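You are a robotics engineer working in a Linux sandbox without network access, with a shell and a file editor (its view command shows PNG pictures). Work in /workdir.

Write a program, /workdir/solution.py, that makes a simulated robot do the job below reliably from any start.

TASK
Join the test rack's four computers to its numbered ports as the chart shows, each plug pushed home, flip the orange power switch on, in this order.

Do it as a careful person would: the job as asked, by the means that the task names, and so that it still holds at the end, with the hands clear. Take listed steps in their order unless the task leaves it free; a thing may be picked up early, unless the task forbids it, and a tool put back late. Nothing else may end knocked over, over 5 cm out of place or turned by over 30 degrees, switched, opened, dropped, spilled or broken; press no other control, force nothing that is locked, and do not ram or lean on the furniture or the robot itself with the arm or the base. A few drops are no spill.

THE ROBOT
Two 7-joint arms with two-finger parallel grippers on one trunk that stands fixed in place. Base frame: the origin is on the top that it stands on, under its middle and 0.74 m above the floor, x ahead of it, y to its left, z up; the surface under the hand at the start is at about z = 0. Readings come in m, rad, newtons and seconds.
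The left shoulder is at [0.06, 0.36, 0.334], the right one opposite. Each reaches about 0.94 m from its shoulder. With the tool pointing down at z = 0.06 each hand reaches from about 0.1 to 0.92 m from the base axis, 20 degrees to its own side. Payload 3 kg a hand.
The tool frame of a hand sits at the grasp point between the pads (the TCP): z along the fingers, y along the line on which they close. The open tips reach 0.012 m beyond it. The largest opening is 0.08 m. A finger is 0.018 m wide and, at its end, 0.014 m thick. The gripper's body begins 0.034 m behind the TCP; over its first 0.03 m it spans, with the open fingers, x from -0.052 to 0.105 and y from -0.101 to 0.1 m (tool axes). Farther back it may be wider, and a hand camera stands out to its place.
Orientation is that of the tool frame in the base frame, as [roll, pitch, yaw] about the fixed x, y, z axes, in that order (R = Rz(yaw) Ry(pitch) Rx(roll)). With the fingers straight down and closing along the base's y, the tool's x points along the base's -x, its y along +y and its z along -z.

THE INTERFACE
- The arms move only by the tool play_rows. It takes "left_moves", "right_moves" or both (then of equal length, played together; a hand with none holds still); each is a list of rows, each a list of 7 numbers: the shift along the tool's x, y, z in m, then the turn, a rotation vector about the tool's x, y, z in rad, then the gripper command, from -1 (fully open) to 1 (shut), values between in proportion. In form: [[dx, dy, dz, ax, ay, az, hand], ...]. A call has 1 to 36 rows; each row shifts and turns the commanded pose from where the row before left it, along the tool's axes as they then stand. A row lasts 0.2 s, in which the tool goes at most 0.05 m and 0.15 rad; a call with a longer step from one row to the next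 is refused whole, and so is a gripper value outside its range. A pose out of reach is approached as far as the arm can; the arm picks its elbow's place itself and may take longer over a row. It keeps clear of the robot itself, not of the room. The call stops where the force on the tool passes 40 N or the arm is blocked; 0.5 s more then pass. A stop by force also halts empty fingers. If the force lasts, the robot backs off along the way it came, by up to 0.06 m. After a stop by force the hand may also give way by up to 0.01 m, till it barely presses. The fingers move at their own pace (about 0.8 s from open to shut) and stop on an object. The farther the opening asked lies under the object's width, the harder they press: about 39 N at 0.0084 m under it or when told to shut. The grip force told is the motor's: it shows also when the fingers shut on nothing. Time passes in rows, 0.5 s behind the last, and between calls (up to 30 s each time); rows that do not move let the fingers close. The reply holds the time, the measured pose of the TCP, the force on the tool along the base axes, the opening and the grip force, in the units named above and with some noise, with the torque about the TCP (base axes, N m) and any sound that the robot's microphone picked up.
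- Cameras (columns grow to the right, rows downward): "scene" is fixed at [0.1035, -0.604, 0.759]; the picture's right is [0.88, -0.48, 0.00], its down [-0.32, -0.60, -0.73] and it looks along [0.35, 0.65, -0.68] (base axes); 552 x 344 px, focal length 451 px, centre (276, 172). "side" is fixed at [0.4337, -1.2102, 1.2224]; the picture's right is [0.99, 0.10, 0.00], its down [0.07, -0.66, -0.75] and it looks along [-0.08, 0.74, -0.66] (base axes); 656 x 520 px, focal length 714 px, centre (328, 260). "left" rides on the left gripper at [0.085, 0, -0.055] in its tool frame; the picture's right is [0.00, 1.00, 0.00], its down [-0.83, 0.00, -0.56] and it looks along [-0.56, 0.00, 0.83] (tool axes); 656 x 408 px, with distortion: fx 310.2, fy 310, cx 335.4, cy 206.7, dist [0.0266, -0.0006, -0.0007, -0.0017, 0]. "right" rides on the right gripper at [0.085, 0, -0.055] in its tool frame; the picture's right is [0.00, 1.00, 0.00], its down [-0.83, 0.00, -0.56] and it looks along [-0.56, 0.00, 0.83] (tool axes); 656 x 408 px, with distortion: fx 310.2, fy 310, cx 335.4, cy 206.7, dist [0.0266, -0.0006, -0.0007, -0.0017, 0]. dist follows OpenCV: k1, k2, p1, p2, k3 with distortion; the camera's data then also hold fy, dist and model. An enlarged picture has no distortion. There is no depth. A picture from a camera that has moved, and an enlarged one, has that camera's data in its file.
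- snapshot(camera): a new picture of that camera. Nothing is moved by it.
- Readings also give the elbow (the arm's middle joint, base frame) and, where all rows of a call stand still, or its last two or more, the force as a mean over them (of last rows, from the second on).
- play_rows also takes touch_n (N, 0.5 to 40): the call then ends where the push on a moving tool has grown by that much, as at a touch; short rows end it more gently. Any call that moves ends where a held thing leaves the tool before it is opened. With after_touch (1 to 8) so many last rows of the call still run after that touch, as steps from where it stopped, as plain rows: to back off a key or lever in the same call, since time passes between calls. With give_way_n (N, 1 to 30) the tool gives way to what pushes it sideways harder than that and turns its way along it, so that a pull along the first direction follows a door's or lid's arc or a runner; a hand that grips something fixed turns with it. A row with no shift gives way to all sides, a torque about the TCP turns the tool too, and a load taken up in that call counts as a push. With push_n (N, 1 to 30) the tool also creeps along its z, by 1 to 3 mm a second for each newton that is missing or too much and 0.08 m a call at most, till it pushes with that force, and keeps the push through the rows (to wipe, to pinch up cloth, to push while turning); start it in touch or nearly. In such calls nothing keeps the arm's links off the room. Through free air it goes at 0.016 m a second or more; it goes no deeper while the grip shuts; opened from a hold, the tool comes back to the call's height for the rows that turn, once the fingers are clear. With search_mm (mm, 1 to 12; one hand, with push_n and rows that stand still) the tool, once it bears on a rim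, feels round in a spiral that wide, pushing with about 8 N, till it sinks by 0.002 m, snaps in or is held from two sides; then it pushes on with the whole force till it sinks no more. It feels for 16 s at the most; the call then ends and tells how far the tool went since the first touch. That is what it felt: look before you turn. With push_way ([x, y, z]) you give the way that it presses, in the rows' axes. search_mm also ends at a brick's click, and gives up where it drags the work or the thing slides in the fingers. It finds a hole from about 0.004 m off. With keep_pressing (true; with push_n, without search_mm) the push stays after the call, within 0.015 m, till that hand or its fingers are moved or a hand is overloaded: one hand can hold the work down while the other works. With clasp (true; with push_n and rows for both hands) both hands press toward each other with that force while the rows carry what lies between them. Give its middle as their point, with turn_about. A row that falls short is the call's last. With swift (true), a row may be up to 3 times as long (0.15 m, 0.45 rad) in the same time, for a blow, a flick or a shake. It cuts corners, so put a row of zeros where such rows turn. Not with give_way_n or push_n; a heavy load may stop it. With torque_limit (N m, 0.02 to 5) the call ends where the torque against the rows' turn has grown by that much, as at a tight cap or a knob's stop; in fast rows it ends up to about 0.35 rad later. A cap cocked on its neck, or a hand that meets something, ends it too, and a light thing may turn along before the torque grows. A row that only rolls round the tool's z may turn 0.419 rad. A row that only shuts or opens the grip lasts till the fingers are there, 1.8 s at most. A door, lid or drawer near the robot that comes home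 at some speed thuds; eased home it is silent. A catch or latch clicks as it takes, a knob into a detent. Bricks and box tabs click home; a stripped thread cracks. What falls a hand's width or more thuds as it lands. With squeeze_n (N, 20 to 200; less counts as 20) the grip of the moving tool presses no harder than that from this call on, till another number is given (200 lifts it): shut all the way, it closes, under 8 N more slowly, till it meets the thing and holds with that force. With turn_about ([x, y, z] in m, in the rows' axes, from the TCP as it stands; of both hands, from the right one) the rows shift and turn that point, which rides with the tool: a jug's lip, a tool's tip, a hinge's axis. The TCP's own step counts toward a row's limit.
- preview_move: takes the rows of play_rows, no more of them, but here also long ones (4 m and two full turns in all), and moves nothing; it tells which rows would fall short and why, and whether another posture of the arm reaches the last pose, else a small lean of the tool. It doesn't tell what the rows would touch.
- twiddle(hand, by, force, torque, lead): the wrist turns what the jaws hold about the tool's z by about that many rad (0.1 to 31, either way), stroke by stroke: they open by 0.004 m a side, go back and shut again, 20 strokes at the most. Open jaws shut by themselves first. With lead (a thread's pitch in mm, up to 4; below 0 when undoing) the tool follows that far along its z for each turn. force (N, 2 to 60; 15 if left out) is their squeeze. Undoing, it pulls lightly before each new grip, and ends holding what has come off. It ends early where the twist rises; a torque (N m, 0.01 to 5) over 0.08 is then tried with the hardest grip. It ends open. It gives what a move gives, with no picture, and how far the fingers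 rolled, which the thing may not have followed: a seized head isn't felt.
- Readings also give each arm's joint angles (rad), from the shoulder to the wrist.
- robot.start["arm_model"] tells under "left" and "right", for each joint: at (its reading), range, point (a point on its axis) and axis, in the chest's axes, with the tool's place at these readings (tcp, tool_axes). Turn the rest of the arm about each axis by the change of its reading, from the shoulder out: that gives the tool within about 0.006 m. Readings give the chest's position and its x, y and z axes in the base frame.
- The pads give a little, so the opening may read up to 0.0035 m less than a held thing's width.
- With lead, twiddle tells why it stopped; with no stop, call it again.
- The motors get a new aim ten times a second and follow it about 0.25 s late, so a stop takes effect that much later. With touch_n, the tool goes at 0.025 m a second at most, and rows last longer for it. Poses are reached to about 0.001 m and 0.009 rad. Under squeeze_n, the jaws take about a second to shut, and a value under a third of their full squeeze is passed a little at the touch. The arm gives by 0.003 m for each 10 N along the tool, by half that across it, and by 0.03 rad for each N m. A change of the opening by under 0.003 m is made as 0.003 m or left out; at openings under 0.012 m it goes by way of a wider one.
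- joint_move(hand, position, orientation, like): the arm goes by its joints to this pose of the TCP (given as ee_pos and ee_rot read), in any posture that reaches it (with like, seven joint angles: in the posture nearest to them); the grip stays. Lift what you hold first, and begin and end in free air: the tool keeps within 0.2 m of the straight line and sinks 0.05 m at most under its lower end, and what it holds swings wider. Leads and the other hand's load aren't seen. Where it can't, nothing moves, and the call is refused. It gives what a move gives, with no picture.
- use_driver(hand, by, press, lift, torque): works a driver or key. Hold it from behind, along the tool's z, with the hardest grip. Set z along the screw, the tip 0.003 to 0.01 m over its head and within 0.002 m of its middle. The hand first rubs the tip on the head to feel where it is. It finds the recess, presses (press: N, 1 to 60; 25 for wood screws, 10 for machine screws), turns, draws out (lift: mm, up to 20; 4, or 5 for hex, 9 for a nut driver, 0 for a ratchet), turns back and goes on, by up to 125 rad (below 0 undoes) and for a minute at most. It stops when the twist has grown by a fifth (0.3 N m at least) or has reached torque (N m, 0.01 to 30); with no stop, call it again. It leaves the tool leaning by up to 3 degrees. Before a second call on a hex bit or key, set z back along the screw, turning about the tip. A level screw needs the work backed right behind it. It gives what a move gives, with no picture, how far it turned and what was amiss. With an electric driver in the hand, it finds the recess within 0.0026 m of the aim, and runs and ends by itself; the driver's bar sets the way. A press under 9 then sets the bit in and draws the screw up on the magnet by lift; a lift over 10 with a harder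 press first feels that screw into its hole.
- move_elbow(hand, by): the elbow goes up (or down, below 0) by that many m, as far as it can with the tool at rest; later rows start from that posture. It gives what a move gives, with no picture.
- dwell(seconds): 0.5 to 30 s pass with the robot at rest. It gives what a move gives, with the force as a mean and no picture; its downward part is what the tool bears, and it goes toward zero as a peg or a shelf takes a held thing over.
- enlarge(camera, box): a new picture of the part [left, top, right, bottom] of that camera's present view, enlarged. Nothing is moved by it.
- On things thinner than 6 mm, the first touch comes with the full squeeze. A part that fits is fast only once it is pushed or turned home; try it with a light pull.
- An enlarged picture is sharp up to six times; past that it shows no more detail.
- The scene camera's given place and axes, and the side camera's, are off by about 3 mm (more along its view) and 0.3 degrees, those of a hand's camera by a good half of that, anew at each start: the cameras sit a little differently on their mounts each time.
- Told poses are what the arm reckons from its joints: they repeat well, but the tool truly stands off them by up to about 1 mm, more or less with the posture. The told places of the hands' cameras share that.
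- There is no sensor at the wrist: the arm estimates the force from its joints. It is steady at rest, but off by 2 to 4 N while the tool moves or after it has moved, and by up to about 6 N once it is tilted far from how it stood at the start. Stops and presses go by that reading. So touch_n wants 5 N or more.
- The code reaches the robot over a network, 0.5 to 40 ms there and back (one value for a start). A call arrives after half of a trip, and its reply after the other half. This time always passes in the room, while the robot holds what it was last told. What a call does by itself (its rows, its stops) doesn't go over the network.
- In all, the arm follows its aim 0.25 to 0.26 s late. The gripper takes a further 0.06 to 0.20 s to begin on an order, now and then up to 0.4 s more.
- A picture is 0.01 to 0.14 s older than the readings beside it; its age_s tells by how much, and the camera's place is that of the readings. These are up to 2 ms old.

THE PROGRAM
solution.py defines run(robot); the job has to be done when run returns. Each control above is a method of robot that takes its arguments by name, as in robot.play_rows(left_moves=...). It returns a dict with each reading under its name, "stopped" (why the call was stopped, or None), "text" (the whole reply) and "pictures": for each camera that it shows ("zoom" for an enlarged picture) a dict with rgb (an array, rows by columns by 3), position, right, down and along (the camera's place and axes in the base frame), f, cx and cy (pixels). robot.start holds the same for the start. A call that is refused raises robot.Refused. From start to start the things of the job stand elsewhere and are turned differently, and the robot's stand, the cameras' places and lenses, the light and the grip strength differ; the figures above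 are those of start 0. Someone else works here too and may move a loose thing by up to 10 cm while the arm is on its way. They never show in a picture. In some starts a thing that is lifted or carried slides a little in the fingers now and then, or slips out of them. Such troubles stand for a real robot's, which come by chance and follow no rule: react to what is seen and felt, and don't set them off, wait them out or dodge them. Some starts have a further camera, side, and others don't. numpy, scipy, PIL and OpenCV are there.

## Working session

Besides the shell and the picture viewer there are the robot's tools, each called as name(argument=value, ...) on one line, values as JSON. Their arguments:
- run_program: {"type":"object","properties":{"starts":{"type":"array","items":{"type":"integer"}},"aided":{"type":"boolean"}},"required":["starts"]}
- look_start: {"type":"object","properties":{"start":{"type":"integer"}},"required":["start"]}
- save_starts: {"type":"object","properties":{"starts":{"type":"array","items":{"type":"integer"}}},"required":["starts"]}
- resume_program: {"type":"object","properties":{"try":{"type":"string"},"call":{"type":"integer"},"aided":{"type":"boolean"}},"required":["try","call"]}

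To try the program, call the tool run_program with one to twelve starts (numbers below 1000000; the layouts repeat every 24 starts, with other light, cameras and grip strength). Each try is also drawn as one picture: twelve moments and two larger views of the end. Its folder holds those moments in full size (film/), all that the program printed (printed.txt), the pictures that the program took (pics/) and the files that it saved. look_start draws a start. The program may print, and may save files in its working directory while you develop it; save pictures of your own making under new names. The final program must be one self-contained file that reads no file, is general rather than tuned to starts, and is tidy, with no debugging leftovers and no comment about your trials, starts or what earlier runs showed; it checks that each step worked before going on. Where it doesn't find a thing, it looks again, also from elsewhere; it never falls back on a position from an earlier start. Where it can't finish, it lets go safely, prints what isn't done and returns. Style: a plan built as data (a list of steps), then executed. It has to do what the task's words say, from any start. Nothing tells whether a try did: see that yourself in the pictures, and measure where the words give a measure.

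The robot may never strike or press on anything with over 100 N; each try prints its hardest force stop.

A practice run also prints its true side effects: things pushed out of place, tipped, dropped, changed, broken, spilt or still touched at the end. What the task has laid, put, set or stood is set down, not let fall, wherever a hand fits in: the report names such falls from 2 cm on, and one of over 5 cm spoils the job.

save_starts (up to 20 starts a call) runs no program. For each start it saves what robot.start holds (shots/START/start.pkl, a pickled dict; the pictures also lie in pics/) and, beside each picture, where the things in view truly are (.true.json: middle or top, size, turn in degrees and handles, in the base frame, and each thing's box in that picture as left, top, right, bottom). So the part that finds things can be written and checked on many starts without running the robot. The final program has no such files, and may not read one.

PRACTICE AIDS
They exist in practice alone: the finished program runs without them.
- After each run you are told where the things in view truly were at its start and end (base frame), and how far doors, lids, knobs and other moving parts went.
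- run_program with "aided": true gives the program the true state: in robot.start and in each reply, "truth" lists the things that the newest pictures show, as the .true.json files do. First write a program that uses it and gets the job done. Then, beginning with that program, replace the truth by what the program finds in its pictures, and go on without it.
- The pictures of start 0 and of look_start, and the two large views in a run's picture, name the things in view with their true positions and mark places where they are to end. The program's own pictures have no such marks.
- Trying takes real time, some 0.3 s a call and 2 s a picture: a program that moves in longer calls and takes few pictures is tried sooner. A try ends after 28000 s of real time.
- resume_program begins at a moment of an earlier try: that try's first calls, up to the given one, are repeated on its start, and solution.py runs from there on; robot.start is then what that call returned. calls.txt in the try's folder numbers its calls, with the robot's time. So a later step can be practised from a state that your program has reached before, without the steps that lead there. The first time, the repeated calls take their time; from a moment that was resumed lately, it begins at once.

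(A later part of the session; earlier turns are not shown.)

```bash
cd /workdir; cat src/d_rack.py src/e_plug.py
```

```text
def colour_maps(rgb):
    """For each lead's colour, how surely each pixel has it (0 to 1)."""
    image = cv2.GaussianBlur(rgb.astype(np.float32), (0, 0), 0.6)
    some = image[::4, ::4].reshape(-1, 3) + 1
    grey = some[(some.min(1) > 0.7 * some.max(1)) & (some.max(1) > 30)]
    if len(grey):
        image /= np.median(grey / grey.mean(1, keepdims=True), axis=0)
    hue, saturation, value = cv2.split(cv2.cvtColor(image, cv2.COLOR_RGB2HSV))
    maps = {}
    for name, own in LEAD_HUES.items():
        vivid = saturation * value / (value + 12) * np.clip((22 - abs((hue - own + 180) % 360 - 180)) / 6, 0, 1)
        full = np.maximum(cv2.dilate(vivid, np.ones((7, 7), np.uint8)), 0.45)
        maps[name] = np.clip((vivid / full - 0.33) / 0.45, 0, 1)
    return maps


def paleness(rgb):
    return np.sqrt(rgb.min(2).astype(np.float32))


def frame_pattern(sideways, scale):
    """How jack frames at these places look on the rack's face, at so many m a pixel."""
    size = np.array([2 * max(abs(sideways)) + 0.025, 0.019]) // scale
    across, down = [(np.arange(4 * n) - (4 * n - 1) / 2) * scale / 4 for n in size]
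    across, down = abs(across[:, None] + sideways).min(1), abs(down)[:, None]
    frames = [(across < half[0]) & (down < half[1]) for half in (FRAME_OUTER, FRAME_INNER)]
    pattern = (frames[0] & ~frames[1]).astype(np.float32)
    return cv2.GaussianBlur(cv2.resize(pattern, size.astype(int), interpolation=cv2.INTER_AREA), (0, 0), 0.8)


class Rack:
    """The rack's place: the middle of its face at table height, and its heading."""

    def __init__(self, origin, heading):
        self.origin, self.heading = origin, heading
        self.axes = turn([0, 0, heading])
        self.inward, self.left = self.axes.T[:2]

    def point(self, depth, sideways, height):
        return self.origin + np.stack(np.broadcast_arrays(depth, sideways, height), -1) @ self.axes.T

    def local(self, points):
        """Depth behind the face (below 0 in front of it), distance to the left, height."""
        return (points - self.origin) @ self.axes

    def jack(self, number):
        return self.point(0, JACK_SIDEWAYS[number], JACK_HEIGHT)

    def match(self, view, image, middle, pattern, scale, reach):
        """Score and place of the pattern on the face, within reach (across, up) of a point."""
        margin = (np.array(reach) / scale).astype(int)
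        face = view.flatten(image, middle, -self.left, -UP, pattern.shape[::-1] + 2 * margin, scale)
        score, where = best_match(cv2.matchTemplate(face, pattern, cv2.TM_CCOEFF_NORMED))
        if where is None:
            return 0.0, middle
        across, down = (where - margin) * scale
        return score, middle - across * self.left - down * UP

    def spot_jacks(self, view):
        """The pixel of each jack that shows near its expected place."""
        pale, pattern = paleness(view.rgb), frame_pattern(np.zeros(1), 2.5e-4)
        matches = {number: self.match(view, pale, self.jack(number), pattern, 2.5e-4, (0.008, 0.008))
                   for number in range(len(JACK_SIDEWAYS)) if view.shows(self.jack(number), 20)}
        return {number: view.pixels(place) for number, (score, place) in matches.items() if score > 0.55}

    def loop_area(self, jacks):
        """Points of the table over which a lead hangs once it joins these two jacks."""
        middle, half = JACK_SIDEWAYS[list(jacks)].mean(), np.ptp(JACK_SIDEWAYS[list(jacks)]) / 2 + 0.02
        angle, share = np.reshape(np.meshgrid(np.linspace(0, np.pi, 41), np.linspace(0, 1, 9)), (2, -1))
        return self.point(-LOOP_REACH * np.sin(angle), middle + share * half * np.cos(angle), 0)


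def find_rack(view):
    """Search the picture for the row of ten jacks."""
    pale, pattern, found = paleness(view.rgb), frame_pattern(JACK_SIDEWAYS, 0.0015), []
    for heading, distance in product(np.linspace(-0.15, 0.15, 11), np.arange(0.1, 0.36, 0.004)):
        rack = Rack(view.place * [1, 1, 0] + distance * level(heading), heading)
        score, middle = rack.match(view, pale, rack.point(0, 0, JACK_HEIGHT), pattern, 0.0015, (0.2, 0.004))
        found.append((score, Rack(middle * [1, 1, 0], heading)))
    score, rack = max(found, key=lambda item: item[0])
    return rack if score > 0.4 and len(rack.spot_jacks(view)) >= 6 else None


def fit_rack(rack, camera, shots):
    """Fit the rack's place and the camera's to the jacks seen from several poses of the tool."""
    def placed(unknowns):
        return Rack(np.r_[unknowns[:2], 0], unknowns[2])

    def misses(unknowns):
        return [camera.view(*pose).pixels(placed(unknowns).jack(number)) - pixel
                for pose, seen in shots for number, pixel in seen.items()]

    return placed(camera.adjust(misses, [*rack.origin[:2], rack.heading]))


def glyph(patch):
    """The pale sign nearest the middle of a dark patch, cropped and scaled for comparison."""
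    rows, columns = patch.shape
    core = patch[rows // 4:-rows // 4, columns // 4:-columns // 4]
    dark, light = np.percentile(core, [10, 95])
    _, labels, boxes, middles = cv2.connectedComponentsWithStats((patch > (dark + light) / 2).astype(np.uint8))
    signs = [n for n, (left, top, width, height, _) in enumerate(boxes)
             if n and height > rows / 5 and min(left, top, columns - left - width, rows - top - height) > 0]
    if not signs:
        raise Trouble("a label cannot be read")
    sign = min(signs, key=lambda n: np.hypot(*(middles[n] - [columns / 2, rows / 2])))
    left, top, width, height, _ = boxes[sign]
    shape = (labels[top:top + height, left:left + width] == sign).astype(np.float32)
    shape = cv2.GaussianBlur(cv2.resize(shape, (24, 32), interpolation=cv2.INTER_AREA), (0, 0), 1.2).ravel()
    shape -= shape.mean()
    return shape / (np.linalg.norm(shape) + 1e-6)


def rack_label(view, rack, number):
    middle = rack.point(0, JACK_SIDEWAYS[number], LABEL_HEIGHT)
    return glyph(view.flatten(paleness(view.rgb), middle, -rack.left, -UP, (104, 104), 2.5e-4))


def chart_lines(view, rack):
    """Pixels of the left and right end of each coloured line on the chart, the top one first."""
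    lines = {}
    for name, colour in colour_maps(view.rgb).items():
        count, labels, boxes, _ = cv2.connectedComponentsWithStats((colour > 0.5).astype(np.uint8))
        for part in sorted(range(1, count), key=lambda n: -boxes[n, 4])[:4]:
            pixels = np.argwhere(labels == part)[:, ::-1].astype(float)
            middle = pixels.mean(0)
            along, across = np.linalg.eigh(np.cov(pixels.T, bias=True))[1].T[::-1]
            spread = (pixels - middle) @ along
            ends = [middle + end * along for end in (spread.min(), spread.max())]
            if np.ptp(spread) > max(60, 40 * np.std((pixels - middle) @ across)):
                lines[name] = sorted(ends, key=lambda end: -view.ray(end) @ rack.left)
                break
    if len(lines) < len(LEAD_HUES):
        raise Trouble("the chart's lines are not all in view")
    return dict(sorted(lines.items(), key=lambda line: -view.ray(np.mean(line[1], 0))[2]))


def read_chart(view, rack, labels):
    """For each lead's colour, the jacks (computer, port) whose labels stand at its line's ends."""
    lines = chart_lines(view, rack)
    corners = np.array([[end, row] for row in range(len(lines)) for end in (0, 1)], float)
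    ends = np.reshape(list(lines.values()), (-1, 2))
    mapping = cv2.findHomography(corners, ends)[0]
    if mapping is None or abs(cv2.perspectiveTransform(corners[None], mapping)[0] - ends).max() > 6:
        raise Trouble("a part of the chart is hidden")
    tile = np.stack(np.meshgrid(np.linspace(-0.12, 0.12, 96), np.linspace(-0.45, 0.45, 96)), -1)
    pale = paleness(view.rgb)
    columns = [np.array([glyph(sample(pale, cv2.perspectiveTransform(tile + [across, row], mapping)))
                         for row in range(len(lines))]) @ np.transpose(labels) for across in (-0.115, 1.115)]
    columns.sort(key=lambda likeness: -likeness[:, COMPUTER_JACKS].max(1).sum())
    chosen = []
    for likeness, jacks in zip(columns, (COMPUTER_JACKS, PORT_JACKS)):
        rows, best = linear_sum_assignment(likeness[:, jacks], maximize=True)
        if likeness[:, jacks][rows, best].min() < 0.75:
            raise Trouble("the chart's signs are not clear")
        chosen.append([jacks[n] for n in best])
    return dict(zip(lines, zip(*chosen)))


def plug_points():
    """Points (ahead, left, up) on a plug's coloured part, and ones just off it."""
    ring = np.array([[1, 0], [0.9, 0.9], [0, 1], [-0.9, 0.9], [-1, 0], [-0.9, -0.9], [0, -1], [0.9, -0.9]])
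    sections = [(9.3, 6.4, 5.5), (7, 6.5, 5.5), (3, 6.5, 5.5), (-2, 6.5, 5.5), (-7, 6.5, 5.5), (-10.5, 6.4, 5.4),
                (-14, 4.5, 4), (-17, 2.9, 2.9), (-20, 2.5, 2.5), (-23, 2, 2)]
    on = [[ahead, *(point * (wide, high))] for ahead, wide, high in sections for point in ring
          if ahead < 0 or point[1] >= 0]
    off = [[ahead, left, 4] for ahead in (14.5, 16.5, 19, 22) for left in (-5, -2, 2, 5)]
    off += [[ahead, side * left, 0] for ahead, left in ((5, 14), (-5, 14), (-19, 9), (-23, 8)) for side in (1, -1)]
    return np.array(on) * 1e-3, np.array(off) * 1e-3


ON_PLUG, OFF_PLUG = plug_points()


@dataclass(eq=False)
class Plug:
    colour: str
    place: np.ndarray
    heading: float
    score: float = 0.0

    def points(self, ahead, left=0.0):
        ahead, left = np.broadcast_arrays(ahead, left)
        return self.place + np.stack([ahead, left, 0 * ahead], -1) @ turn([0, 0, self.heading]).T

    def outline(self, cable=0.01):
        ahead = np.arange(NOSE_TIP, PLUG_TAIL - cable, -0.004)
        half = np.interp(ahead, [PLUG_TAIL, TAPER_END, BOOT_REAR], [0.003, 0.004, PLUG_WIDTH / 2])
        return np.vstack([self.points(ahead, half), self.points(ahead, -half)])

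    def finger_room(self, ahead=-0.003, opening=0.025, skew=0.0):
        """Points of the table under fingers that stand open round the plug."""
        along, out = np.reshape(np.meshgrid(np.linspace(-1, 1, 5) * FINGER_HALF_WIDTH,
                                            opening / 2 + np.linspace(0, FINGER_THICKNESS, 4)), (2, -1))
        hand = replace(self, place=self.points(ahead), heading=self.heading + skew)
        return np.vstack([hand.points(along, out), hand.points(along, -out)])

    def shifted(self, shift):
        return replace(self, place=self.place + shift)

    def pushed(self, shift):
        """The plug after a push; one from the side swings it at the end of its cable."""
        sideways = shift @ level(self.heading + np.pi / 2)
        if abs(sideways) < 0.6 * np.linalg.norm(shift):
            return self.shifted(shift)
        heading = self.heading + shift @ shift / sideways / SWING_RADIUS
        return replace(self, place=self.points(-SWING_RADIUS) + SWING_RADIUS * level(heading), heading=heading)

    def touches(self, points, cable=0.0):
        """Whether the plug, or so much of its cable, is at any of these points."""
        return self.distance(points, cable).min() < PLUG_GAP

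    def crowds(self, other):
        """Whether either plug lies where the other one, or the fingers round it, have to be."""
        return any(first.touches(np.vstack([second.outline(), second.finger_room()]))
                   for first, second in ((self, other), (other, self)))

    def overlaps(self, other):
        return np.mean(self.distance(other.points(np.linspace(TAPER_END, BOOT_FRONT, 10))) < 0.002) > 0.25

    def distance(self, points, cable=0.0):
        ahead, left, _ = ((points - self.place) @ turn([0, 0, self.heading])).T
        half = np.interp(ahead, [TAPER_END, BOOT_REAR], [0.004, PLUG_WIDTH / 2])
        return np.maximum(np.maximum(ahead - NOSE_TIP, PLUG_TAIL - cable - ahead), abs(left) - half)


class Sight:
    """What a picture tells about the leads."""

    def __init__(self, view):
        self.view, self.colours = view, colour_maps(view.rgb)
        self.any_lead = np.maximum.reduce(list(self.colours.values()))

    def cover(self, points):
        return self.view.sample(self.any_lead, points)

    def likeness(self, colour, places, axes):
        """How well a plug of that colour fits the picture at each pose; other leads may cross it."""
        own = self.colours[colour]
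        on, off = [self.view.pixels(places[:, None] + points @ np.swapaxes(axes, -1, -2))
                   for points in (ON_PLUG, OFF_PLUG)]
        return (0.4 * sample(own, on) + 0.6 * sample(self.any_lead, on)).mean(1) - 0.6 * sample(own, off).mean(1)

    def fit(self, plug):
        """The best fitting level pose near a plug's."""
        grid = np.stack(np.meshgrid(*[np.linspace(-1, 1, 5)] * 3), -1).reshape(-1, 3)
        for reach in (0.003, 0.0015, 0.0007):
            places, headings = plug.place + reach * grid * [1, 1, 0], plug.heading + 50 * reach * grid[:, 2]
            scores = self.likeness(plug.colour, places, Rotation.from_rotvec(np.outer(headings, UP)).as_matrix())
            best = scores.argmax()
            plug = Plug(plug.colour, places[best], wrapped(headings[best]), scores[best])
        return plug

    def guesses(self, colour, places):
        """Distinct poses at these places that a plug of that colour may have."""
        headings, found = np.linspace(-np.pi, np.pi, 36, endpoint=False), []
        scores = np.array([self.likeness(colour, places, turn(heading * UP)[None]) for heading in headings])
        while len(found) < 10 and scores.max() > 0.5:
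            row, column = np.unravel_index(scores.argmax(), scores.shape)
            found.append(self.fit(Plug(colour, places[column], headings[row])))
            scores[np.outer(abs(wrapped(headings - headings[row])) < 0.8,
                            np.linalg.norm(places - places[column], axis=1) < 0.009)] = 0
        return found

    def plugs(self, rack, seated):
        """The loose plugs on the table in front of the rack; seated maps jacks to colours."""
        table = rack.point(np.arange(-0.38, 0, 0.001)[:, None], np.arange(-0.3, 0.3, 0.001), PLUG_HEIGHT / 2)
        thickness = cv2.distanceTransform((self.cover(table) > 0.4).astype(np.uint8), cv2.DIST_L2, 5)
        table, thick, found = table[::3, ::3], thickness[::3, ::3] > 3.5, []
        for colour, own in self.colours.items():
            places = table[thick & (self.view.sample(own, table) > 0.3)]
            jacks = [jack for jack in seated if seated[jack] == colour]
            for jack in jacks:
                boot = rack.jack(jack) - 0.018 * rack.inward
                places = places[np.linalg.norm(self.view.on_plane(boot - self.view.place, table[0, 0], UP) - places,
                                               axis=1) > 0.022]
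            guesses = self.guesses(colour, places) if len(places) else []
            groups = [group for count in range(3 - len(jacks)) for group in combinations(guesses, count)
                      if not any(first.overlaps(second) for first, second in combinations(group, 2))]
            found += max(groups, key=lambda group: sum(plug.score - 0.62 for plug in group))
        return found

    def standing_out(self, colour, rack, jack):
        """How far the plug in a jack is from being home; None if there is none."""
        shifts = np.arange(-0.004, 0.016, 0.0005)
        places = rack.point(SEATED_DEPTH - NOSE_TIP - shifts, JACK_SIDEWAYS[jack], JACK_HEIGHT)
        scores = cv2.GaussianBlur(self.likeness(colour, places, rack.axes[None]), (0, 0), 1)
        return shifts[scores.argmax()] if scores.max() > 0.6 else None


def spot_contacts(view, near):
    """Middle of a held plug's eight gold contacts and their length in pixels; or None."""
    red, _, blue = cv2.split(cv2.GaussianBlur(view.rgb.astype(np.float32), (0, 0), 0.8))
    pitch = CONTACT_PITCH * view.focal[0] / ((near - view.place) @ view.axes[2])
    stripes = np.gradient(red - blue, axis=1)
    half = np.array([9, 16]) * pitch
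    (left, top), (right, bottom) = np.maximum(0, view.pixels(near) + [-half, half]).astype(int)
    window = np.clip(stripes[top:bottom, left:right], -12, 12)
    columns, rows = np.meshgrid(*[np.arange(-int(reach * pitch), int(reach * pitch) + 1) for reach in (5, 2.2)])
    if np.any(np.less(window.shape, np.add(columns.shape, 3))):
        return None
    length = abs(np.diff(view.pixels([near, near + CONTACT_LENGTH * level(0)])[:, 1]))

    def match(spacing, slope):
        across, down = columns / spacing, rows - slope * columns
        pattern = np.sin(2 * np.pi * across) * (abs(across) < 4) * np.clip(length / 2 - abs(down) + 0.5, 0, 1)
        return best_match(cv2.matchTemplate(window, pattern.astype(np.float32), cv2.TM_CCOEFF_NORMED))

    shape = max(product(pitch * np.linspace(0.88, 1.12, 9), (-0.12, 0, 0.12)), key=lambda values: match(*values)[0])
    simplex = shape + np.diag([0.02 * pitch, 0.05, 0])[:, :2]
    spacing, slope = minimize(lambda values: -match(*values)[0], shape, method="Nelder-Mead",
                              options=dict(initial_simplex=simplex, xatol=0.005, fatol=1e-4)).x
    score, where = match(spacing, slope)
    if score < 0.6 or where is None:
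        return None
    middle = where + [left + columns.max(), top + rows.max()]
    across, down = np.meshgrid(np.arange(-4, 4, 0.125) * spacing, np.arange(-4.5 * pitch, 4.5 * pitch, 0.1))
    patch = sample(stripes, middle + np.stack([across, down + slope * across], -1))
    strength = abs(patch @ np.exp(2j * np.pi * across[0] / spacing))
    striped = down[strength > strength.max() / 2, 0]
    middle[1] += striped.mean()
    first, last = [view.ray(middle + side * spacing * np.array([1, slope])) for side in (-0.5, 0.5)]
    return view.place + CONTACT_PITCH / np.linalg.norm(last - first) * view.ray(middle), 0.1 * len(striped)


def held_plug(view, colour, middle, axes):
    """Middle and axes (ahead, left, up) of a held plug, from what they are if it has not slipped; or None."""
    sight, seen = Sight(view), spot_contacts(view, middle + axes @ CONTACTS)
    if seen is None:
        return (middle, axes) if sight.likeness(colour, middle[None], axes[None])[0] > 0.85 else None
    contacts, length = seen
    poses = np.array([axes @ turn([0, pitch, 0]) for pitch in np.linspace(-0.6, 0.6, 121)])
    lengths = np.ptp([view.pixels(contacts + end * CONTACT_LENGTH * poses[:, :, 0])[:, 1] for end in (-0.5, 0.5)], 0)
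    axes = poses[np.argmax(sight.likeness(colour, contacts - poses @ CONTACTS, poses) - 0.05 * abs(lengths - length))]
    expected = middle + axes @ CONTACTS
    if abs(contacts[2] - expected[2]) < 0.002:
        contacts = view.on_plane(contacts - view.place, (contacts + expected) / 2, UP)
    return contacts - axes @ CONTACTS, axes
```

```bash
cd /workdir; cat src/f_room.py
```

```text
class Room:
    """Boxes that the hand has to keep off, as (low corner, high corner) in the rack's axes."""

    def __init__(self, rack, seated=(), known=True):
        self.rack = rack
        boxes = [([-0.003, -0.26, -1], [0.2, 0.26, 0.025]), ([0, -0.25, -1], [0.2, 0.25, RACK_TOP]),
                 ([0.012, -0.11, -1], [0.2, 0.11, SWITCH_TOP]), ([0.14, -1, -1], [1, 1, 0.38]),
                 ([-1, -1, -1], [1, -0.33, 0.055]), ([-1, 0.33, -1], [1, 1, 0.055])]
        for jack in seated:
            sideways = JACK_SIDEWAYS[jack]
            boxes.append(([-0.036, sideways - 0.007, 0.03], [0, sideways + 0.007, JACK_HEIGHT + 0.006]))
        if not known:
            boxes.append(([-1, -1, -1], [1, 1, 0.12]))
        self.low, self.high = np.swapaxes(boxes, 0, 1)

    def clearance(self, place, axes, opening):
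        """Least distance from the hand to the boxes, and from its body to what lies on the table."""
        points = self.rack.local(place + np.vstack([HAND_BODY, finger_points(opening)]) @ axes.T)
        boxes = np.maximum(self.low - points[:, None], points[:, None] - self.high).max(2).min()
        return min(boxes, points[:len(HAND_BODY), 2].min() - PLUG_HEIGHT)


@dataclass
class Grasp:
    """How the hand takes a plug: its turn against the plug's heading, its lean, and the fingers' place."""
    skew: float
    tilt: float
    roll: float
    ahead: float
    opening: float
    camera_ahead: bool

    @property
    def serves_to_plug_in(self):
        """The nose stands free of the fingers, and the camera sees its contacts."""
        return self.ahead < 0.005 and (self.camera_ahead or self.tilt - 30 * self.ahead < 0.36)

    def axes(self, heading, roll=0.0):
        return tool_axes(heading, self.tilt, roll) @ turn(np.pi * self.camera_ahead * UP)

    def pose(self, plug):
        axes = self.axes(plug.heading + self.skew, self.roll)
        tips = (finger_points(self.opening) @ axes.T)[:, 2].min()
        height = max(0.0165, 0.002 - tips)
        return plug.points(self.ahead) * [1, 1, 0] + height * UP - 0.008 * axes[:, 2] * [1, 1, 0], axes

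    def margins(self, plug, others, room):
        """How far the fingers stay from other plugs, and the hand from the room."""
        fingers = plug.finger_room(self.ahead, self.opening, self.skew)
        return (min((other.distance(fingers).min() for other in others if other is not plug), default=1.0),
                room.clearance(*self.pose(plug), self.opening))

    def penalty(self, plug, others, room):
        """Grows for a leaning or turned hand and for fingers near other plugs; infinite if it cannot be."""
        gap, clear = self.margins(plug, others, room)
        if gap < 0.002 or clear < 0.003:
            return np.inf
        return (16 * self.skew ** 2 + 4 * (self.tilt - 0.1) ** 2 + 4 * abs(self.roll) + 0.7 * self.camera_ahead
                + 100 * abs(self.ahead + 0.003) + 100 * max(0, 0.025 - self.opening)
                + 300 * max(0, PLUG_GAP - gap) + 200 * max(0, 0.006 - clear))


GRASPS = [Grasp(skew, tilt, roll, ahead, opening + 0.02 * abs(skew), camera_ahead)
          for skew in (0, 0.2, -0.2, 0.4, -0.4) for tilt in (0.05, 0.25, 0.45) for roll in (0, 0.12, -0.12)
          for ahead in (-0.003, -0.007, 0.001, 0.009, 0.02) for opening in (0.025, 0.021)
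          for camera_ahead in (False, True) if ahead < 0.005 or (abs(skew) < 0.3 and tilt < 0.3)]


def possible_grasps(plug, plugs, room):
    """(penalty, grasp) of all grasps for which there is room, the best first."""
    near = [other for other in plugs if np.linalg.norm(other.place - plug.place) < 0.07]
    rated = [(grasp.penalty(plug, near, room), grasp) for grasp in GRASPS]
    return sorted((item for item in rated if item[0] < np.inf), key=lambda item: item[0])


def least_penalty(plug, plugs, room):
    return min((penalty for penalty, _ in possible_grasps(plug, plugs, room)), default=np.inf)


def within_reach(plug, rack):
    depth, sideways, _ = rack.local(plug.place)
    return WORK_DEPTHS[0] < depth < WORK_DEPTHS[1] and abs(sideways) < 0.22 and np.hypot(*plug.place[:2]) > 0.16


def free_places(plug, plugs, rack, keep_clear, cover, other_end):
    """The plug at places to which it could be carried, the best first; cover tells where leads lie."""
    rated = []
    for ahead, left in product(np.arange(-0.06, 0.15, 0.008), np.arange(-0.12, 0.125, 0.008)):
        moved = replace(plug, place=plug.points(ahead, left))
        if (within_reach(moved, rack) and not moved.touches(keep_clear, 0.11)
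                and np.linalg.norm(moved.place - other_end) < LEAD_SPAN
                and not any(moved.crowds(other) for other in plugs
                            if other is not plug and np.linalg.norm(other.place - moved.place) < 0.07)):
            outline = moved.outline()
            crossed = np.mean(cover(outline) * (plug.distance(outline) > PLUG_GAP))
            rated.append((np.hypot(ahead, left) + max(0, -ahead) + crossed, moved))
    return [moved for _, moved in sorted(rated, key=lambda item: item[0])]


@dataclass
class Stroke:
    """The shut fingers are set down behind a plug, or on it where they do not fit, and drawn back."""
    cost: float
    first: tuple
    last: tuple
    on_top: bool = False
    swept: object = None
    blockers: tuple = ()


def edge_pose(point, height, heading, tilt):
    """Pose of the shut hand whose fingers' lowest edge lies over that point."""
    axes = tool_axes(heading, tilt)
    return np.r_[point[:2], height] - axes @ [FINGER_HALF_WIDTH, 0, FINGER_TIP], axes


def tips_are_free(edge, heading, plugs, travel=0.0):
    """Whether the shut fingers keep off those plugs, as they stand with their edge there and are drawn back."""
    ahead, left = np.meshgrid(np.arange(2 * FINGER_HALF_WIDTH, -travel - 0.001, -0.003),
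                              np.linspace(-1, 1, 7) * FINGER_THICKNESS)
    tips = edge + ahead[..., None] * level(heading) + left[..., None] * level(heading + np.pi / 2)
    return all(plug.distance(tips).min() > 0.002 for plug in plugs)


def raking_strokes(plug, plugs, room):
    """The strokes that bring a plug within the hand's reach."""
    others = [other for other in plugs if other is not plug]
    for heading in room.rack.heading + 0.2 * np.arange(-15, 16):
        frame, ahead = turn([0, 0, heading]), level(heading)
        length = next((length for length in np.arange(0.018, 0.15, 0.003)
                       if within_reach(plug.pushed(-length * ahead), room.rack)), None)
        if length is None:
            continue
        way = [plug.pushed(-part * ahead) for part in np.linspace(0.008, length, 12)]
        swept = np.vstack([moved.outline(0.06) for moved in way] + [way[-1].finger_room()])
        blockers = tuple(other for other in others if other.touches(swept, 0.1))
        for lane in (0, 0.009, -0.009):
            middle = plug.points(-0.002) + lane * frame[:, 1]
            outline = (plug.outline() - middle) @ frame
            behind = outline[abs(outline[:, 1]) < FINGER_THICKNESS + 0.002, 0].max()
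            for lack, tilt in product((0, 0.0015, 0.003, 0.005, 0.008, 0.011, 0.014), (0.1, 0.3, 0.5)):
                edge = middle + (behind + 0.004 + 0.005 * tilt - lack) * ahead
                first = edge_pose(edge, HOOK_HEIGHT, heading, tilt)
                if ((lack < 0.004 or tilt > 0.2) and room.clearance(*first, 0) > 0.002
                        and tips_are_free(edge, heading, others)):
                    last = edge_pose(middle + (min(behind, 0.009) - length) * ahead, 0.005, heading,
                                     max(0.1, tilt - 7 * length))
                    cost = (20 * length + 4 * np.cos(heading - plug.heading) ** 2 + 20 * abs(lane) + 300 * lack
                            + 0.5 * len(blockers) + (heading - room.rack.heading) ** 2)
                    yield Stroke(cost, first, last, lack > 0.002, swept, blockers)
                    break


def parting_strokes(plug, plugs, room):
    """The strokes that push a plug back by its nose, out from beside its neighbours."""
    others, travel = [other for other in plugs if other is not plug], 0.045
    for lane, camera_ahead in product((0, 0.011, -0.011, 0.016, -0.016), (False, True)):
        edges = plug.points([NOSE_TIP + 0.005, NOSE_TIP + 0.005 - travel], lane)
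        poses = [edge_pose(edge, 0.005, plug.heading, 0.05) for edge in edges]
        first, last = [(place, axes @ turn(np.pi * camera_ahead * UP)) for place, axes in poses]
        if (tips_are_free(edges[0], plug.heading, others, travel)
                and min(room.clearance(*pose, 0) for pose in (first, last)) > 0.002):
            yield Stroke(50 * abs(lane), first, last)
```

```bash
cd /workdir; cat src/g_job.py
```

```text
class Job:
    """What is known of the bench, and the steps that work on it."""

    def __init__(self, robot):
        readings = dict(robot.start)
        self.arms = [Arm(robot, readings, side) for side in ("right", "left")]
        self.arm, self.rack, self.sight = self.arms[0], None, None
        self.wiring, self.seated = {}, {}
        self.set_down_at = None
        self.failures = 0

    @property
    def room(self):
        if self.rack is None:
            return Room(Rack(np.array([0.38, 0.0, 0.0]), 0.0), known=False)
        return Room(self.rack, self.seated)

    def use(self, arm):
        if arm is not self.arm:
            self.park()
            self.arm = arm

    def park(self, arm=None):
        arm = arm or self.arm
        arm.travel(np.array([0.45, 0.36 * arm.linkage.sign, 0.5]), tool_axes(0), self.room)

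    def get_ready(self):
        """Draw both hands back from whatever stands ahead."""
        for arm in self.arms:
            arm.line(np.r_[0.44, arm.place[1:]], step=0.04)
        self.park(self.arms[1])

    # Looking

    def locate_rack(self):
        """Search for the rack, then measure it from both sides and from the middle."""
        arm, self.rack = self.arm, None
        for sideways in (0.05, 0.15, -0.05, 0.25):
            arm.travel(np.array([0.29, sideways, 0.17]), tool_axes(0, 0.25), self.room)
            view = arm.look()
            self.rack = find_rack(view)
            if self.rack:
                break
        else:
            raise Trouble("the rack's jacks are not to be seen")
        shots = [((arm.place, arm.axes), self.rack.spot_jacks(view))]
        for depth, sideways, height in ((-0.1, 0.14, 0.125), (-0.1, -0.14, 0.125), (-0.14, 0, 0.2)):
            self.face_rack(depth, sideways, height)
            shots.append(((arm.place, arm.axes), self.rack.spot_jacks(arm.look())))
        self.rack = fit_rack(self.rack, arm.camera, shots)

    def face_rack(self, depth, sideways, height):
        self.arm.set_opening(0.08)
        self.arm.travel(self.rack.point(depth, sideways, height), tool_axes(self.rack.heading, 0.25), self.room)

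    def read_wiring(self):
        """Read the rack's labels and find them at the ends of the chart's lines; list short links first."""
        arm, rack, labels = self.arm, self.rack, []
        self.face_rack(-0.125, 0, 0.17 + 0.01 * self.failures)
        for jacks in (COMPUTER_JACKS[:2], PORT_JACKS, COMPUTER_JACKS[2:]):
            view = arm.look_closer(rack.point(0, JACK_SIDEWAYS[list(jacks)].mean(), 0.058), 240)
            labels += [rack_label(view, rack, jack) for jack in jacks]
        sideways, height = ((-0.04, 0.45), (-0.12, 0.47), (0.04, 0.47), (-0.04, 0.5))[self.failures % 4]
        arm.travel(rack.point(-0.055, sideways, height), tool_axes(rack.heading, 0.35), self.room)
        wiring = read_chart(arm.look(), rack, labels)
        self.wiring = dict(sorted(wiring.items(), key=lambda lead: np.ptp(JACK_SIDEWAYS[list(lead[1])])))

    def loose_plugs(self, colours):
        """Look down on the table, from several places if need be, till the loose plugs of those colours show."""
        wanted = sum(2 - list(self.seated.values()).count(colour) for colour in colours)
        best = (-1, None, [])
        self.let_go()
        for depth, sideways in np.roll([(-0.1, 0), (-0.13, -0.1), (-0.13, 0.1), (-0.06, 0)], -self.failures, 0):
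            self.arm.travel(self.rack.point(depth, sideways, 0.27), tool_axes(self.rack.heading, -0.42), self.room)
            self.arm.set_opening(0.08)
            sight = Sight(self.arm.look())
            plugs = sight.plugs(self.rack, self.seated)
            best = max(best, (sum(plug.colour in colours for plug in plugs), sight, plugs), key=lambda item: item[0])
            if best[0] >= wanted:
                break
        _, self.sight, plugs = best
        return sorted(plugs, key=lambda plug: -self.rack.local(plug.place)[0])

    # Moving loose plugs

    def make_room(self):
        """Draw away the plugs that lie so near the rack that the hand cannot take them."""
        for count in range(24):
            plugs = self.loose_plugs(self.wiring)
            near = [plug for plug in plugs if least_penalty(plug, [], self.room) > 0.45]
            if not near:
                return
            if not any(self.shift(plug, plugs, waiting=plugs if count > 14 else ()) for plug in near):
                raise Trouble(f"the fingers cannot get at a {near[0].colour} plug")

    def shift(self, plug, plugs, keep_clear=NOWHERE, waiting=()):
        """Move a plug toward a free place off those points, or first one in its way; tells whether any was moved."""
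        if least_penalty(plug, plugs, self.room) < 1 and self.carry(plug, plugs, keep_clear):
            return True
        if least_penalty(plug, [], self.room) < 0.45:
            bunch = [other for other in plugs if other is not plug and other.crowds(plug)]
            if (any(self.carry(member, plugs, keep_clear) for member in (plug, *bunch))
                    or bunch and self.rake([stroke for member in (plug, *bunch)
                                            for stroke in parting_strokes(member, plugs, self.room)])):
                return True
            if waiting:
                return False

        def clear_way(stroke):
            return any(self.shift(other, plugs, np.vstack([keep_clear, stroke.swept]), (*waiting, plug))
                       for other in stroke.blockers if other not in waiting)

        return self.rake(raking_strokes(plug, plugs, self.room), clear_way)

    def rake(self, strokes, clear_way=lambda stroke: False):
        """Make the easiest of those strokes, unless its way is cleared instead; tells whether there was one."""
        ways = [(*self.easiest(stroke.first, stroke.last, stroke.cost), stroke)
                for stroke in sorted(strokes, key=lambda stroke: stroke.cost)[:8]]
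        cost, arm, postures, stroke = min(ways, key=lambda way: way[0], default=[np.inf] * 4)
        if cost < np.inf and not clear_way(stroke):
            self.use(arm)
            self.draw_back(stroke, postures[0])
        return cost < np.inf

    def easiest(self, first, last, penalty):
        """(cost, arm, postures) of the easiest way from one pose to another."""
        ways = []
        for arm in self.arms:
            cost, postures = arm.linkage.chain(first, last)
            ways.append((cost + penalty + 2 * (arm.side == "left") + 0.5 * (arm is not self.arm), arm, postures))
        return min(ways, key=lambda way: way[0])

    def draw_back(self, stroke, posture):
        arm, (first, axes), (last, last_axes) = self.arm, stroke.first, stroke.last
        back = (last - first) * [1, 1, 0] / np.linalg.norm((last - first)[:2])
        arm.set_opening(0)
        arm.travel(raised(first + 0.02 * back), axes, self.room, like=posture)
        arm.line(first + 0.014 * UP, step=0.012)
        if arm.line(first, step=0.002, touch_n=6)["stopped"] and arm.place[2] > first[2] + 0.002:
            if not stroke.on_top:
                raise Trouble("something is in the fingers' way")
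            arm.line(arm.aim - 0.002 * UP)
            last, last_axes = arm.aim + 0.024 * back, axes
        arm.line(last, last_axes, step=0.005, touch_n=15)
        arm.line(arm.aim - 0.004 * back + 0.004 * UP)
        arm.line(raised(arm.aim))

    def carry(self, plug, plugs, keep_clear):
        """Carry a plug to a free place, if the hand can take it; tells whether it did."""
        if not possible_grasps(plug, plugs, self.room):
            return False
        ends = [other.place for other in plugs if other.colour == plug.colour and other is not plug]
        ends += [self.rack.jack(jack) for jack in self.wiring[plug.colour]]
        leads = list(self.wiring)
        loops = [self.rack.loop_area(self.wiring[colour]) for colour in leads[:leads.index(plug.colour)]]
        for avoided, limit in ((np.vstack([keep_clear, *loops]), 4), (keep_clear, 4), (keep_clear, 12)):
            places = free_places(plug, plugs, self.rack, avoided, self.sight.cover, ends[0])
            for shift in [moved.place - plug.place for moved in places[:40:8]]:
                cost, *way = self.best_way(plug, plugs, lambda grasp: grasp.pose(plug.shifted(shift)))
                if cost < limit:
                    self.take(plug, *way)
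                    self.set_down_at = self.set_down_at[0] + shift, self.set_down_at[1]
                    self.let_go()
                    return True
        return False

    def best_way(self, plug, plugs, goal):
        """(cost, arm, postures, grasp) of the easiest way to take a plug to the pose that goal gives for a grasp."""
        best, tried = (np.inf, None, None, None), set()
        for penalty, grasp in possible_grasps(plug, plugs, self.room):
            kind, last = (grasp.skew, grasp.tilt, grasp.roll, grasp.camera_ahead), goal(grasp)
            if penalty + 0.8 < best[0] and kind not in tried and last is not None:
                tried.add(kind)
                best = min(best, (*self.easiest(grasp.pose(plug), last, penalty), grasp), key=lambda way: way[0])
        return best

    def take(self, plug, arm, postures, grasp):
        """Look at a plug from close above, grip it by its sides and lift it."""
        self.use(arm)
        place, axes = grasp.pose(plug)
        arm.set_opening(grasp.opening)
        arm.travel(raised(place), axes, self.room, like=postures[0])
        plugs = Sight(arm.look()).plugs(self.rack, self.seated)
        seen = next((other for other in plugs if other.colour == plug.colour
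                     and np.linalg.norm(other.place - plug.place) < 0.008
                     and abs(wrapped(other.heading - plug.heading)) < 0.3), None)
        if seen is None or min(grasp.margins(seen, [other for other in plugs if other.score > 0.85], self.room)) < 0:
            raise Trouble(f"the {plug.colour} plug does not lie as it was seen")
        place, axes = grasp.pose(seen)
        arm.line(place + 0.03 * UP, axes, step=0.012)
        arm.line(place + 0.014 * UP, step=0.008)
        if arm.line(place, step=0.003, touch_n=7)["stopped"] and arm.place[2] > place[2] + 0.003:
            raise Trouble(f"something is in the fingers' way at the {plug.colour} plug")
        self.set_down_at = arm.place, axes
        arm.set_opening(0)
        arm.line(raised(place), step=0.012)
        if not (0.012 if grasp.ahead < 0.015 else 0.009) < arm.opening < 0.0148:
            raise Trouble(f"the {plug.colour} plug is not held by its sides")

    def let_go(self):
        """Set a held plug down on its place, and lift the hand."""
        arm = self.arm
        if self.set_down_at is not None and arm.opening > 0.002:
            place, axes = self.set_down_at
            arm.line(raised(arm.aim), step=0.01)
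            try:
                arm.travel(raised(place), axes, self.room, slack=0.015)
            except Trouble:
                depth, sideways, _ = self.rack.local(arm.aim)
                place = self.rack.point(min(depth, WORK_DEPTHS[1]), sideways, place[2])
                arm.line(raised(place))
            arm.line(place + 0.022 * UP, step=0.012)
            arm.line(place, step=0.003, touch_n=6)
            arm.set_opening(arm.opening + 0.008)
        self.set_down_at = None
        if arm.place[2] < CARRY_HEIGHT - 0.003:
            arm.line(raised(arm.aim), step=0.01)

    # Plugging in

    def hand_at(self, jack, grasp, depth, height):
        return self.rack.point(depth, JACK_SIDEWAYS[jack], height), grasp.axes(self.rack.heading)

    def choose_plug(self, colour, jack):
        """The plug for a jack, all loose plugs and the way to bring it there; moves what hinders that."""
        def goal(grasp):
            return self.hand_at(jack, grasp, -0.015, 0.058) if grasp.serves_to_plug_in else None

        closing = colour in self.seated.values()
        stuck = self.failures >= 2 and self.failures % 2 == 0
        for count in range(8):
            plugs = self.loose_plugs([colour])
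            own = [plug for plug in plugs if plug.colour == colour]
            if not own:
                raise Trouble(f"no loose {colour} plug is to be seen")
            loop = self.rack.loop_area(self.wiring[colour])
            under = [plug for plug in plugs if plug not in own and plug.touches(loop)
                     and least_penalty(plug, plugs, self.room) < 1]
            if closing and count < 4 and any(self.carry(plug, plugs, loop) for plug in under):
                continue
            ways = [(self.best_way(plug, plugs, goal), 3 * number, plug) for number, plug in enumerate(own)]
            way, _, plug = min(ways, key=lambda item: item[0][0] + item[1])
            if way[0] < np.inf and not stuck:
                return plug, plugs, way[1:]
            if not any(self.shift(plug, plugs, plug.outline()) for plug in own):
                break
            stuck = False
        raise Trouble(f"the hand cannot take a {colour} plug")

    def plug_in(self, colour, jack):
        plug, plugs, (arm, postures, grasp) = self.choose_plug(colour, jack)
        self.take(plug, arm, postures, grasp)
        above_plug = self.set_down_at[0][2] - PLUG_HEIGHT / 2
        arm.travel(*self.hand_at(jack, grasp, -STAND_OFF, CARRY_HEIGHT), self.room, slack=0.015, like=postures[1])
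        arm.line(*self.hand_at(jack, grasp, -STAND_OFF, JACK_HEIGHT + above_plug))
        arm.rest()
        middle = arm.place + (0.008 * np.sin(grasp.tilt) - grasp.ahead) * self.rack.inward - above_plug * UP
        held = held_plug(arm.look_closer(middle, 300), colour, middle, self.rack.axes)
        if held is None or arm.opening < 0.011:
            raise Trouble(f"the {colour} plug has slipped")
        self.insert(colour, jack, *held)

    def insert(self, colour, jack, middle, plug_axes):
        """Line the held plug up with the jack and push it home; one that does not latch is drawn out again."""
        arm, rack = self.arm, self.rack
        nose = arm.axes.T @ (middle + NOSE_TIP * plug_axes[:, 0] - arm.place)
        error = turn_between(plug_axes, rack.axes)
        for share in np.linspace(1, 0, 11):
            axes = turn(share * error) @ arm.axes
            place = rack.jack(jack) - axes @ nose
            if ((1 - share) * np.linalg.norm(error) < 0.06
                    and Room(rack).clearance(place + SEATED_DEPTH * rack.inward, axes, PLUG_WIDTH) > 0):
                break
        else:
            raise Trouble(f"the {colour} plug sits badly in the fingers")
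        arm.line(place - 0.02 * rack.inward, axes, step=0.01)
        arm.line(place - 0.005 * rack.inward, step=0.008)
        arm.latched = False
        arm.line(place + 0.004 * rack.inward, step=0.002, touch_n=7)
        if self.push_home(nose):
            self.seated[jack] = colour
            self.release()
            return
        for _ in range(3):
            if self.depth_of(nose) > -0.01:
                arm.line(arm.aim - (self.depth_of(nose) + 0.02) * rack.inward, step=0.002)
        if self.depth_of(nose) > -0.01:
            self.seated[jack] = colour
            self.release()
        else:
            raise Trouble(f"the {colour} plug did not go home")

    def depth_of(self, nose):
        """How far a point that rides with the tool is behind the rack's face."""
        return self.rack.local(self.arm.place + self.arm.axes @ nose)[0]

    def push_home(self, nose):
        """Push the held plug, harder and rocking if need be; tells whether its latch has snapped in."""
        arm, rack = self.arm, self.rack
        inward = (arm.axes.T @ rack.inward).tolist()
        arm.rest(3, push_n=22, search_mm=4, push_way=inward)
        if not arm.latched:
            arm.rest(3, push_n=30, search_mm=5, push_way=inward)
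        for axis, step in ((rack.left, 0.02), (UP, 0.01)):
            if not arm.latched and self.depth_of(nose) > 0.003:
                spin = step * arm.axes.T @ axis
                arm.play([[0, 0, 0, *(sign * spin).tolist(), arm.grip] for sign in [-1] * 4 + [1] * 8 + [-1] * 4],
                         push_n=24, push_way=inward, turn_about=nose.tolist())
                arm.rest(3, push_n=24, search_mm=1, push_way=inward)
        return arm.latched and self.depth_of(nose) > SEATED_DEPTH / 2

    def release(self):
        """Open round a plug that sits in its jack, and leave it upward."""
        arm, self.set_down_at = self.arm, None
        arm.set_opening(0.018)
        arm.line(arm.aim + 0.022 * UP, step=0.008)
        arm.line(arm.aim - 0.025 * self.rack.inward + 0.005 * UP)

    def gaps(self):
        """For each filled jack, how far its plug is from being home; None where it does not show."""
        arm, rack, gaps = self.arm, self.rack, dict.fromkeys(self.seated)
        for depth, sideways, height in ((-0.11, 0, 0.19), (-0.06, 0.08, 0.2), (-0.06, -0.08, 0.2)):
            self.face_rack(depth, sideways, height)
            for jacks in (COMPUTER_JACKS[:2], PORT_JACKS, COMPUTER_JACKS[2:]):
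                doubtful = [jack for jack in jacks if jack in gaps and (gaps[jack] is None or gaps[jack] > HOME_GAP)]
                if doubtful:
                    middle = rack.point(-0.015, JACK_SIDEWAYS[list(jacks)].mean(), JACK_HEIGHT)
                    sight = Sight(arm.look_closer(middle, 240))
                    seen = {jack: sight.standing_out(self.seated[jack], rack, jack) for jack in doubtful}
                    gaps.update({jack: gap for jack, gap in seen.items() if gap is not None})
            if all(gap is not None and gap <= HOME_GAP for gap in gaps.values()):
                break
        return gaps

    def check_plugs(self):
        """See that every plug is home; push in again or plug in anew those that are not."""
        for colour, jacks in self.wiring.items():
            for jack in jacks:
                if jack not in self.seated:
                    self.plug_in(colour, jack)
        for jack, gap in self.gaps().items():
            colour = self.seated[jack]
            if gap is None:
                del self.seated[jack]
                if any(plug.colour == colour and self.rack.local(plug.place)[0] < -0.03
                       for plug in self.loose_plugs([colour])):
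                    raise Trouble(f"a {colour} plug has come out")
                self.seated[jack] = colour
            elif gap > HOME_GAP:
                self.push_again(jack, gap)
                raise Trouble(f"a {colour} plug was not home")

    def push_again(self, jack, gap):
        """Grip a plug that stands out of its jack, and push it home."""
        arm, rack = self.arm, self.rack
        nose = rack.point(SEATED_DEPTH - gap, JACK_SIDEWAYS[jack], JACK_HEIGHT)
        place, axes = nose - 0.026 * rack.inward + 0.0105 * UP, tool_axes(rack.heading, 0.05)
        arm.set_opening(0.019)
        arm.travel(place + 0.03 * UP, axes, self.room)
        arm.line(place, step=0.003, touch_n=7)
        arm.set_opening(0)
        arm.latched = False
        try:
            self.push_home(arm.axes.T @ (nose - arm.place))
        finally:
            self.release()

    # The switch

    def spot_switch(self):
        """Depth and sideways place of the orange knob on the rack's top."""
        rack, size, scale = self.rack, (500, 160), 5e-4
        self.arm.travel(rack.point(-0.04, 0, 0.24), tool_axes(rack.heading, -0.1), self.room)
        self.arm.set_opening(0.08)
        view, middle = self.arm.look(), rack.point(0.04, 0, SWITCH_TOP - 0.005)
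        top = view.flatten(view.rgb.astype(np.float32), middle, -rack.left, -rack.inward, size, scale)
        hue, saturation, _ = cv2.split(cv2.cvtColor(cv2.GaussianBlur(top, (0, 0), 2), cv2.COLOR_RGB2HSV))
        knob = np.argwhere((abs(hue - 26) < 14) & (saturation > 0.5))
        if len(knob) < 200:
            raise Trouble("the orange switch is not to be seen")
        row, column = (np.median(knob, 0) - np.array(size[::-1]) / 2) * scale
        return rack.local(middle - column * rack.left - row * rack.inward)[:2]

    def switch_on(self):
        """Slide the orange switch over with the shut fingers, and see that it has gone over."""
        arm, rack = self.arm, self.rack
        depth, sideways = self.spot_switch()
        if depth < SWITCH_MIDWAY:
            arm.set_opening(0)
            arm.travel(rack.point(depth - 0.026, sideways, 0.135), tool_axes(rack.heading), self.room)
            arm.line(rack.point(depth - 0.024, sideways, RACK_TOP + 0.0155), step=0.008, touch_n=8)
            arm.line(arm.aim + 0.029 * rack.inward, step=0.003, touch_n=12)
            arm.line(arm.aim - 0.006 * rack.inward + 0.04 * UP)
            if self.spot_switch()[0] < SWITCH_MIDWAY:
                raise Trouble("the switch has not gone over")


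@dataclass
class Step:
    name: str
    action: callable
    arguments: tuple = ()


def preparation(job):
    return [Step("get ready", job.get_ready), Step("locate the rack", job.locate_rack),
            Step("read the chart", job.read_wiring)]


def patching(job):
    """All computers' ends first: a lead with a loose end stays out to the side, off the other plugs."""
    return [Step("make room", job.make_room),
            *[Step(f"plug the {colour} lead into its {end}", job.plug_in, (colour, jacks[number]))
              for number, end in enumerate(("computer", "port")) for colour, jacks in job.wiring.items()],
            Step("check the plugs", job.check_plugs), Step("switch on", job.switch_on)]


def attempt(job, step):
    """Do one step, trying again after trouble; tells whether it was done."""
    for job.failures in range(ATTEMPTS):
        try:
            step.action(*step.arguments)
            return True
        except SETBACKS as trouble:
            print(f"{step.name}: {trouble}")
        try:
            job.let_go()
        except Trouble as trouble:
            print(f"letting go: {trouble}")
    return False


def execute(job, steps):
    """Do the steps in turn; returns those that are left undone."""
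    for number, step in enumerate(steps):
        if not attempt(job, step):
            return steps[number:]
    return []


def run(robot):
    job = Job(robot)
    undone = execute(job, preparation(job)) or execute(job, patching(job))
    undone += execute(job, [Step("move the hand clear", job.park)])
    if undone:
        print("Not done:", "; ".join(step.name for step in undone))
```

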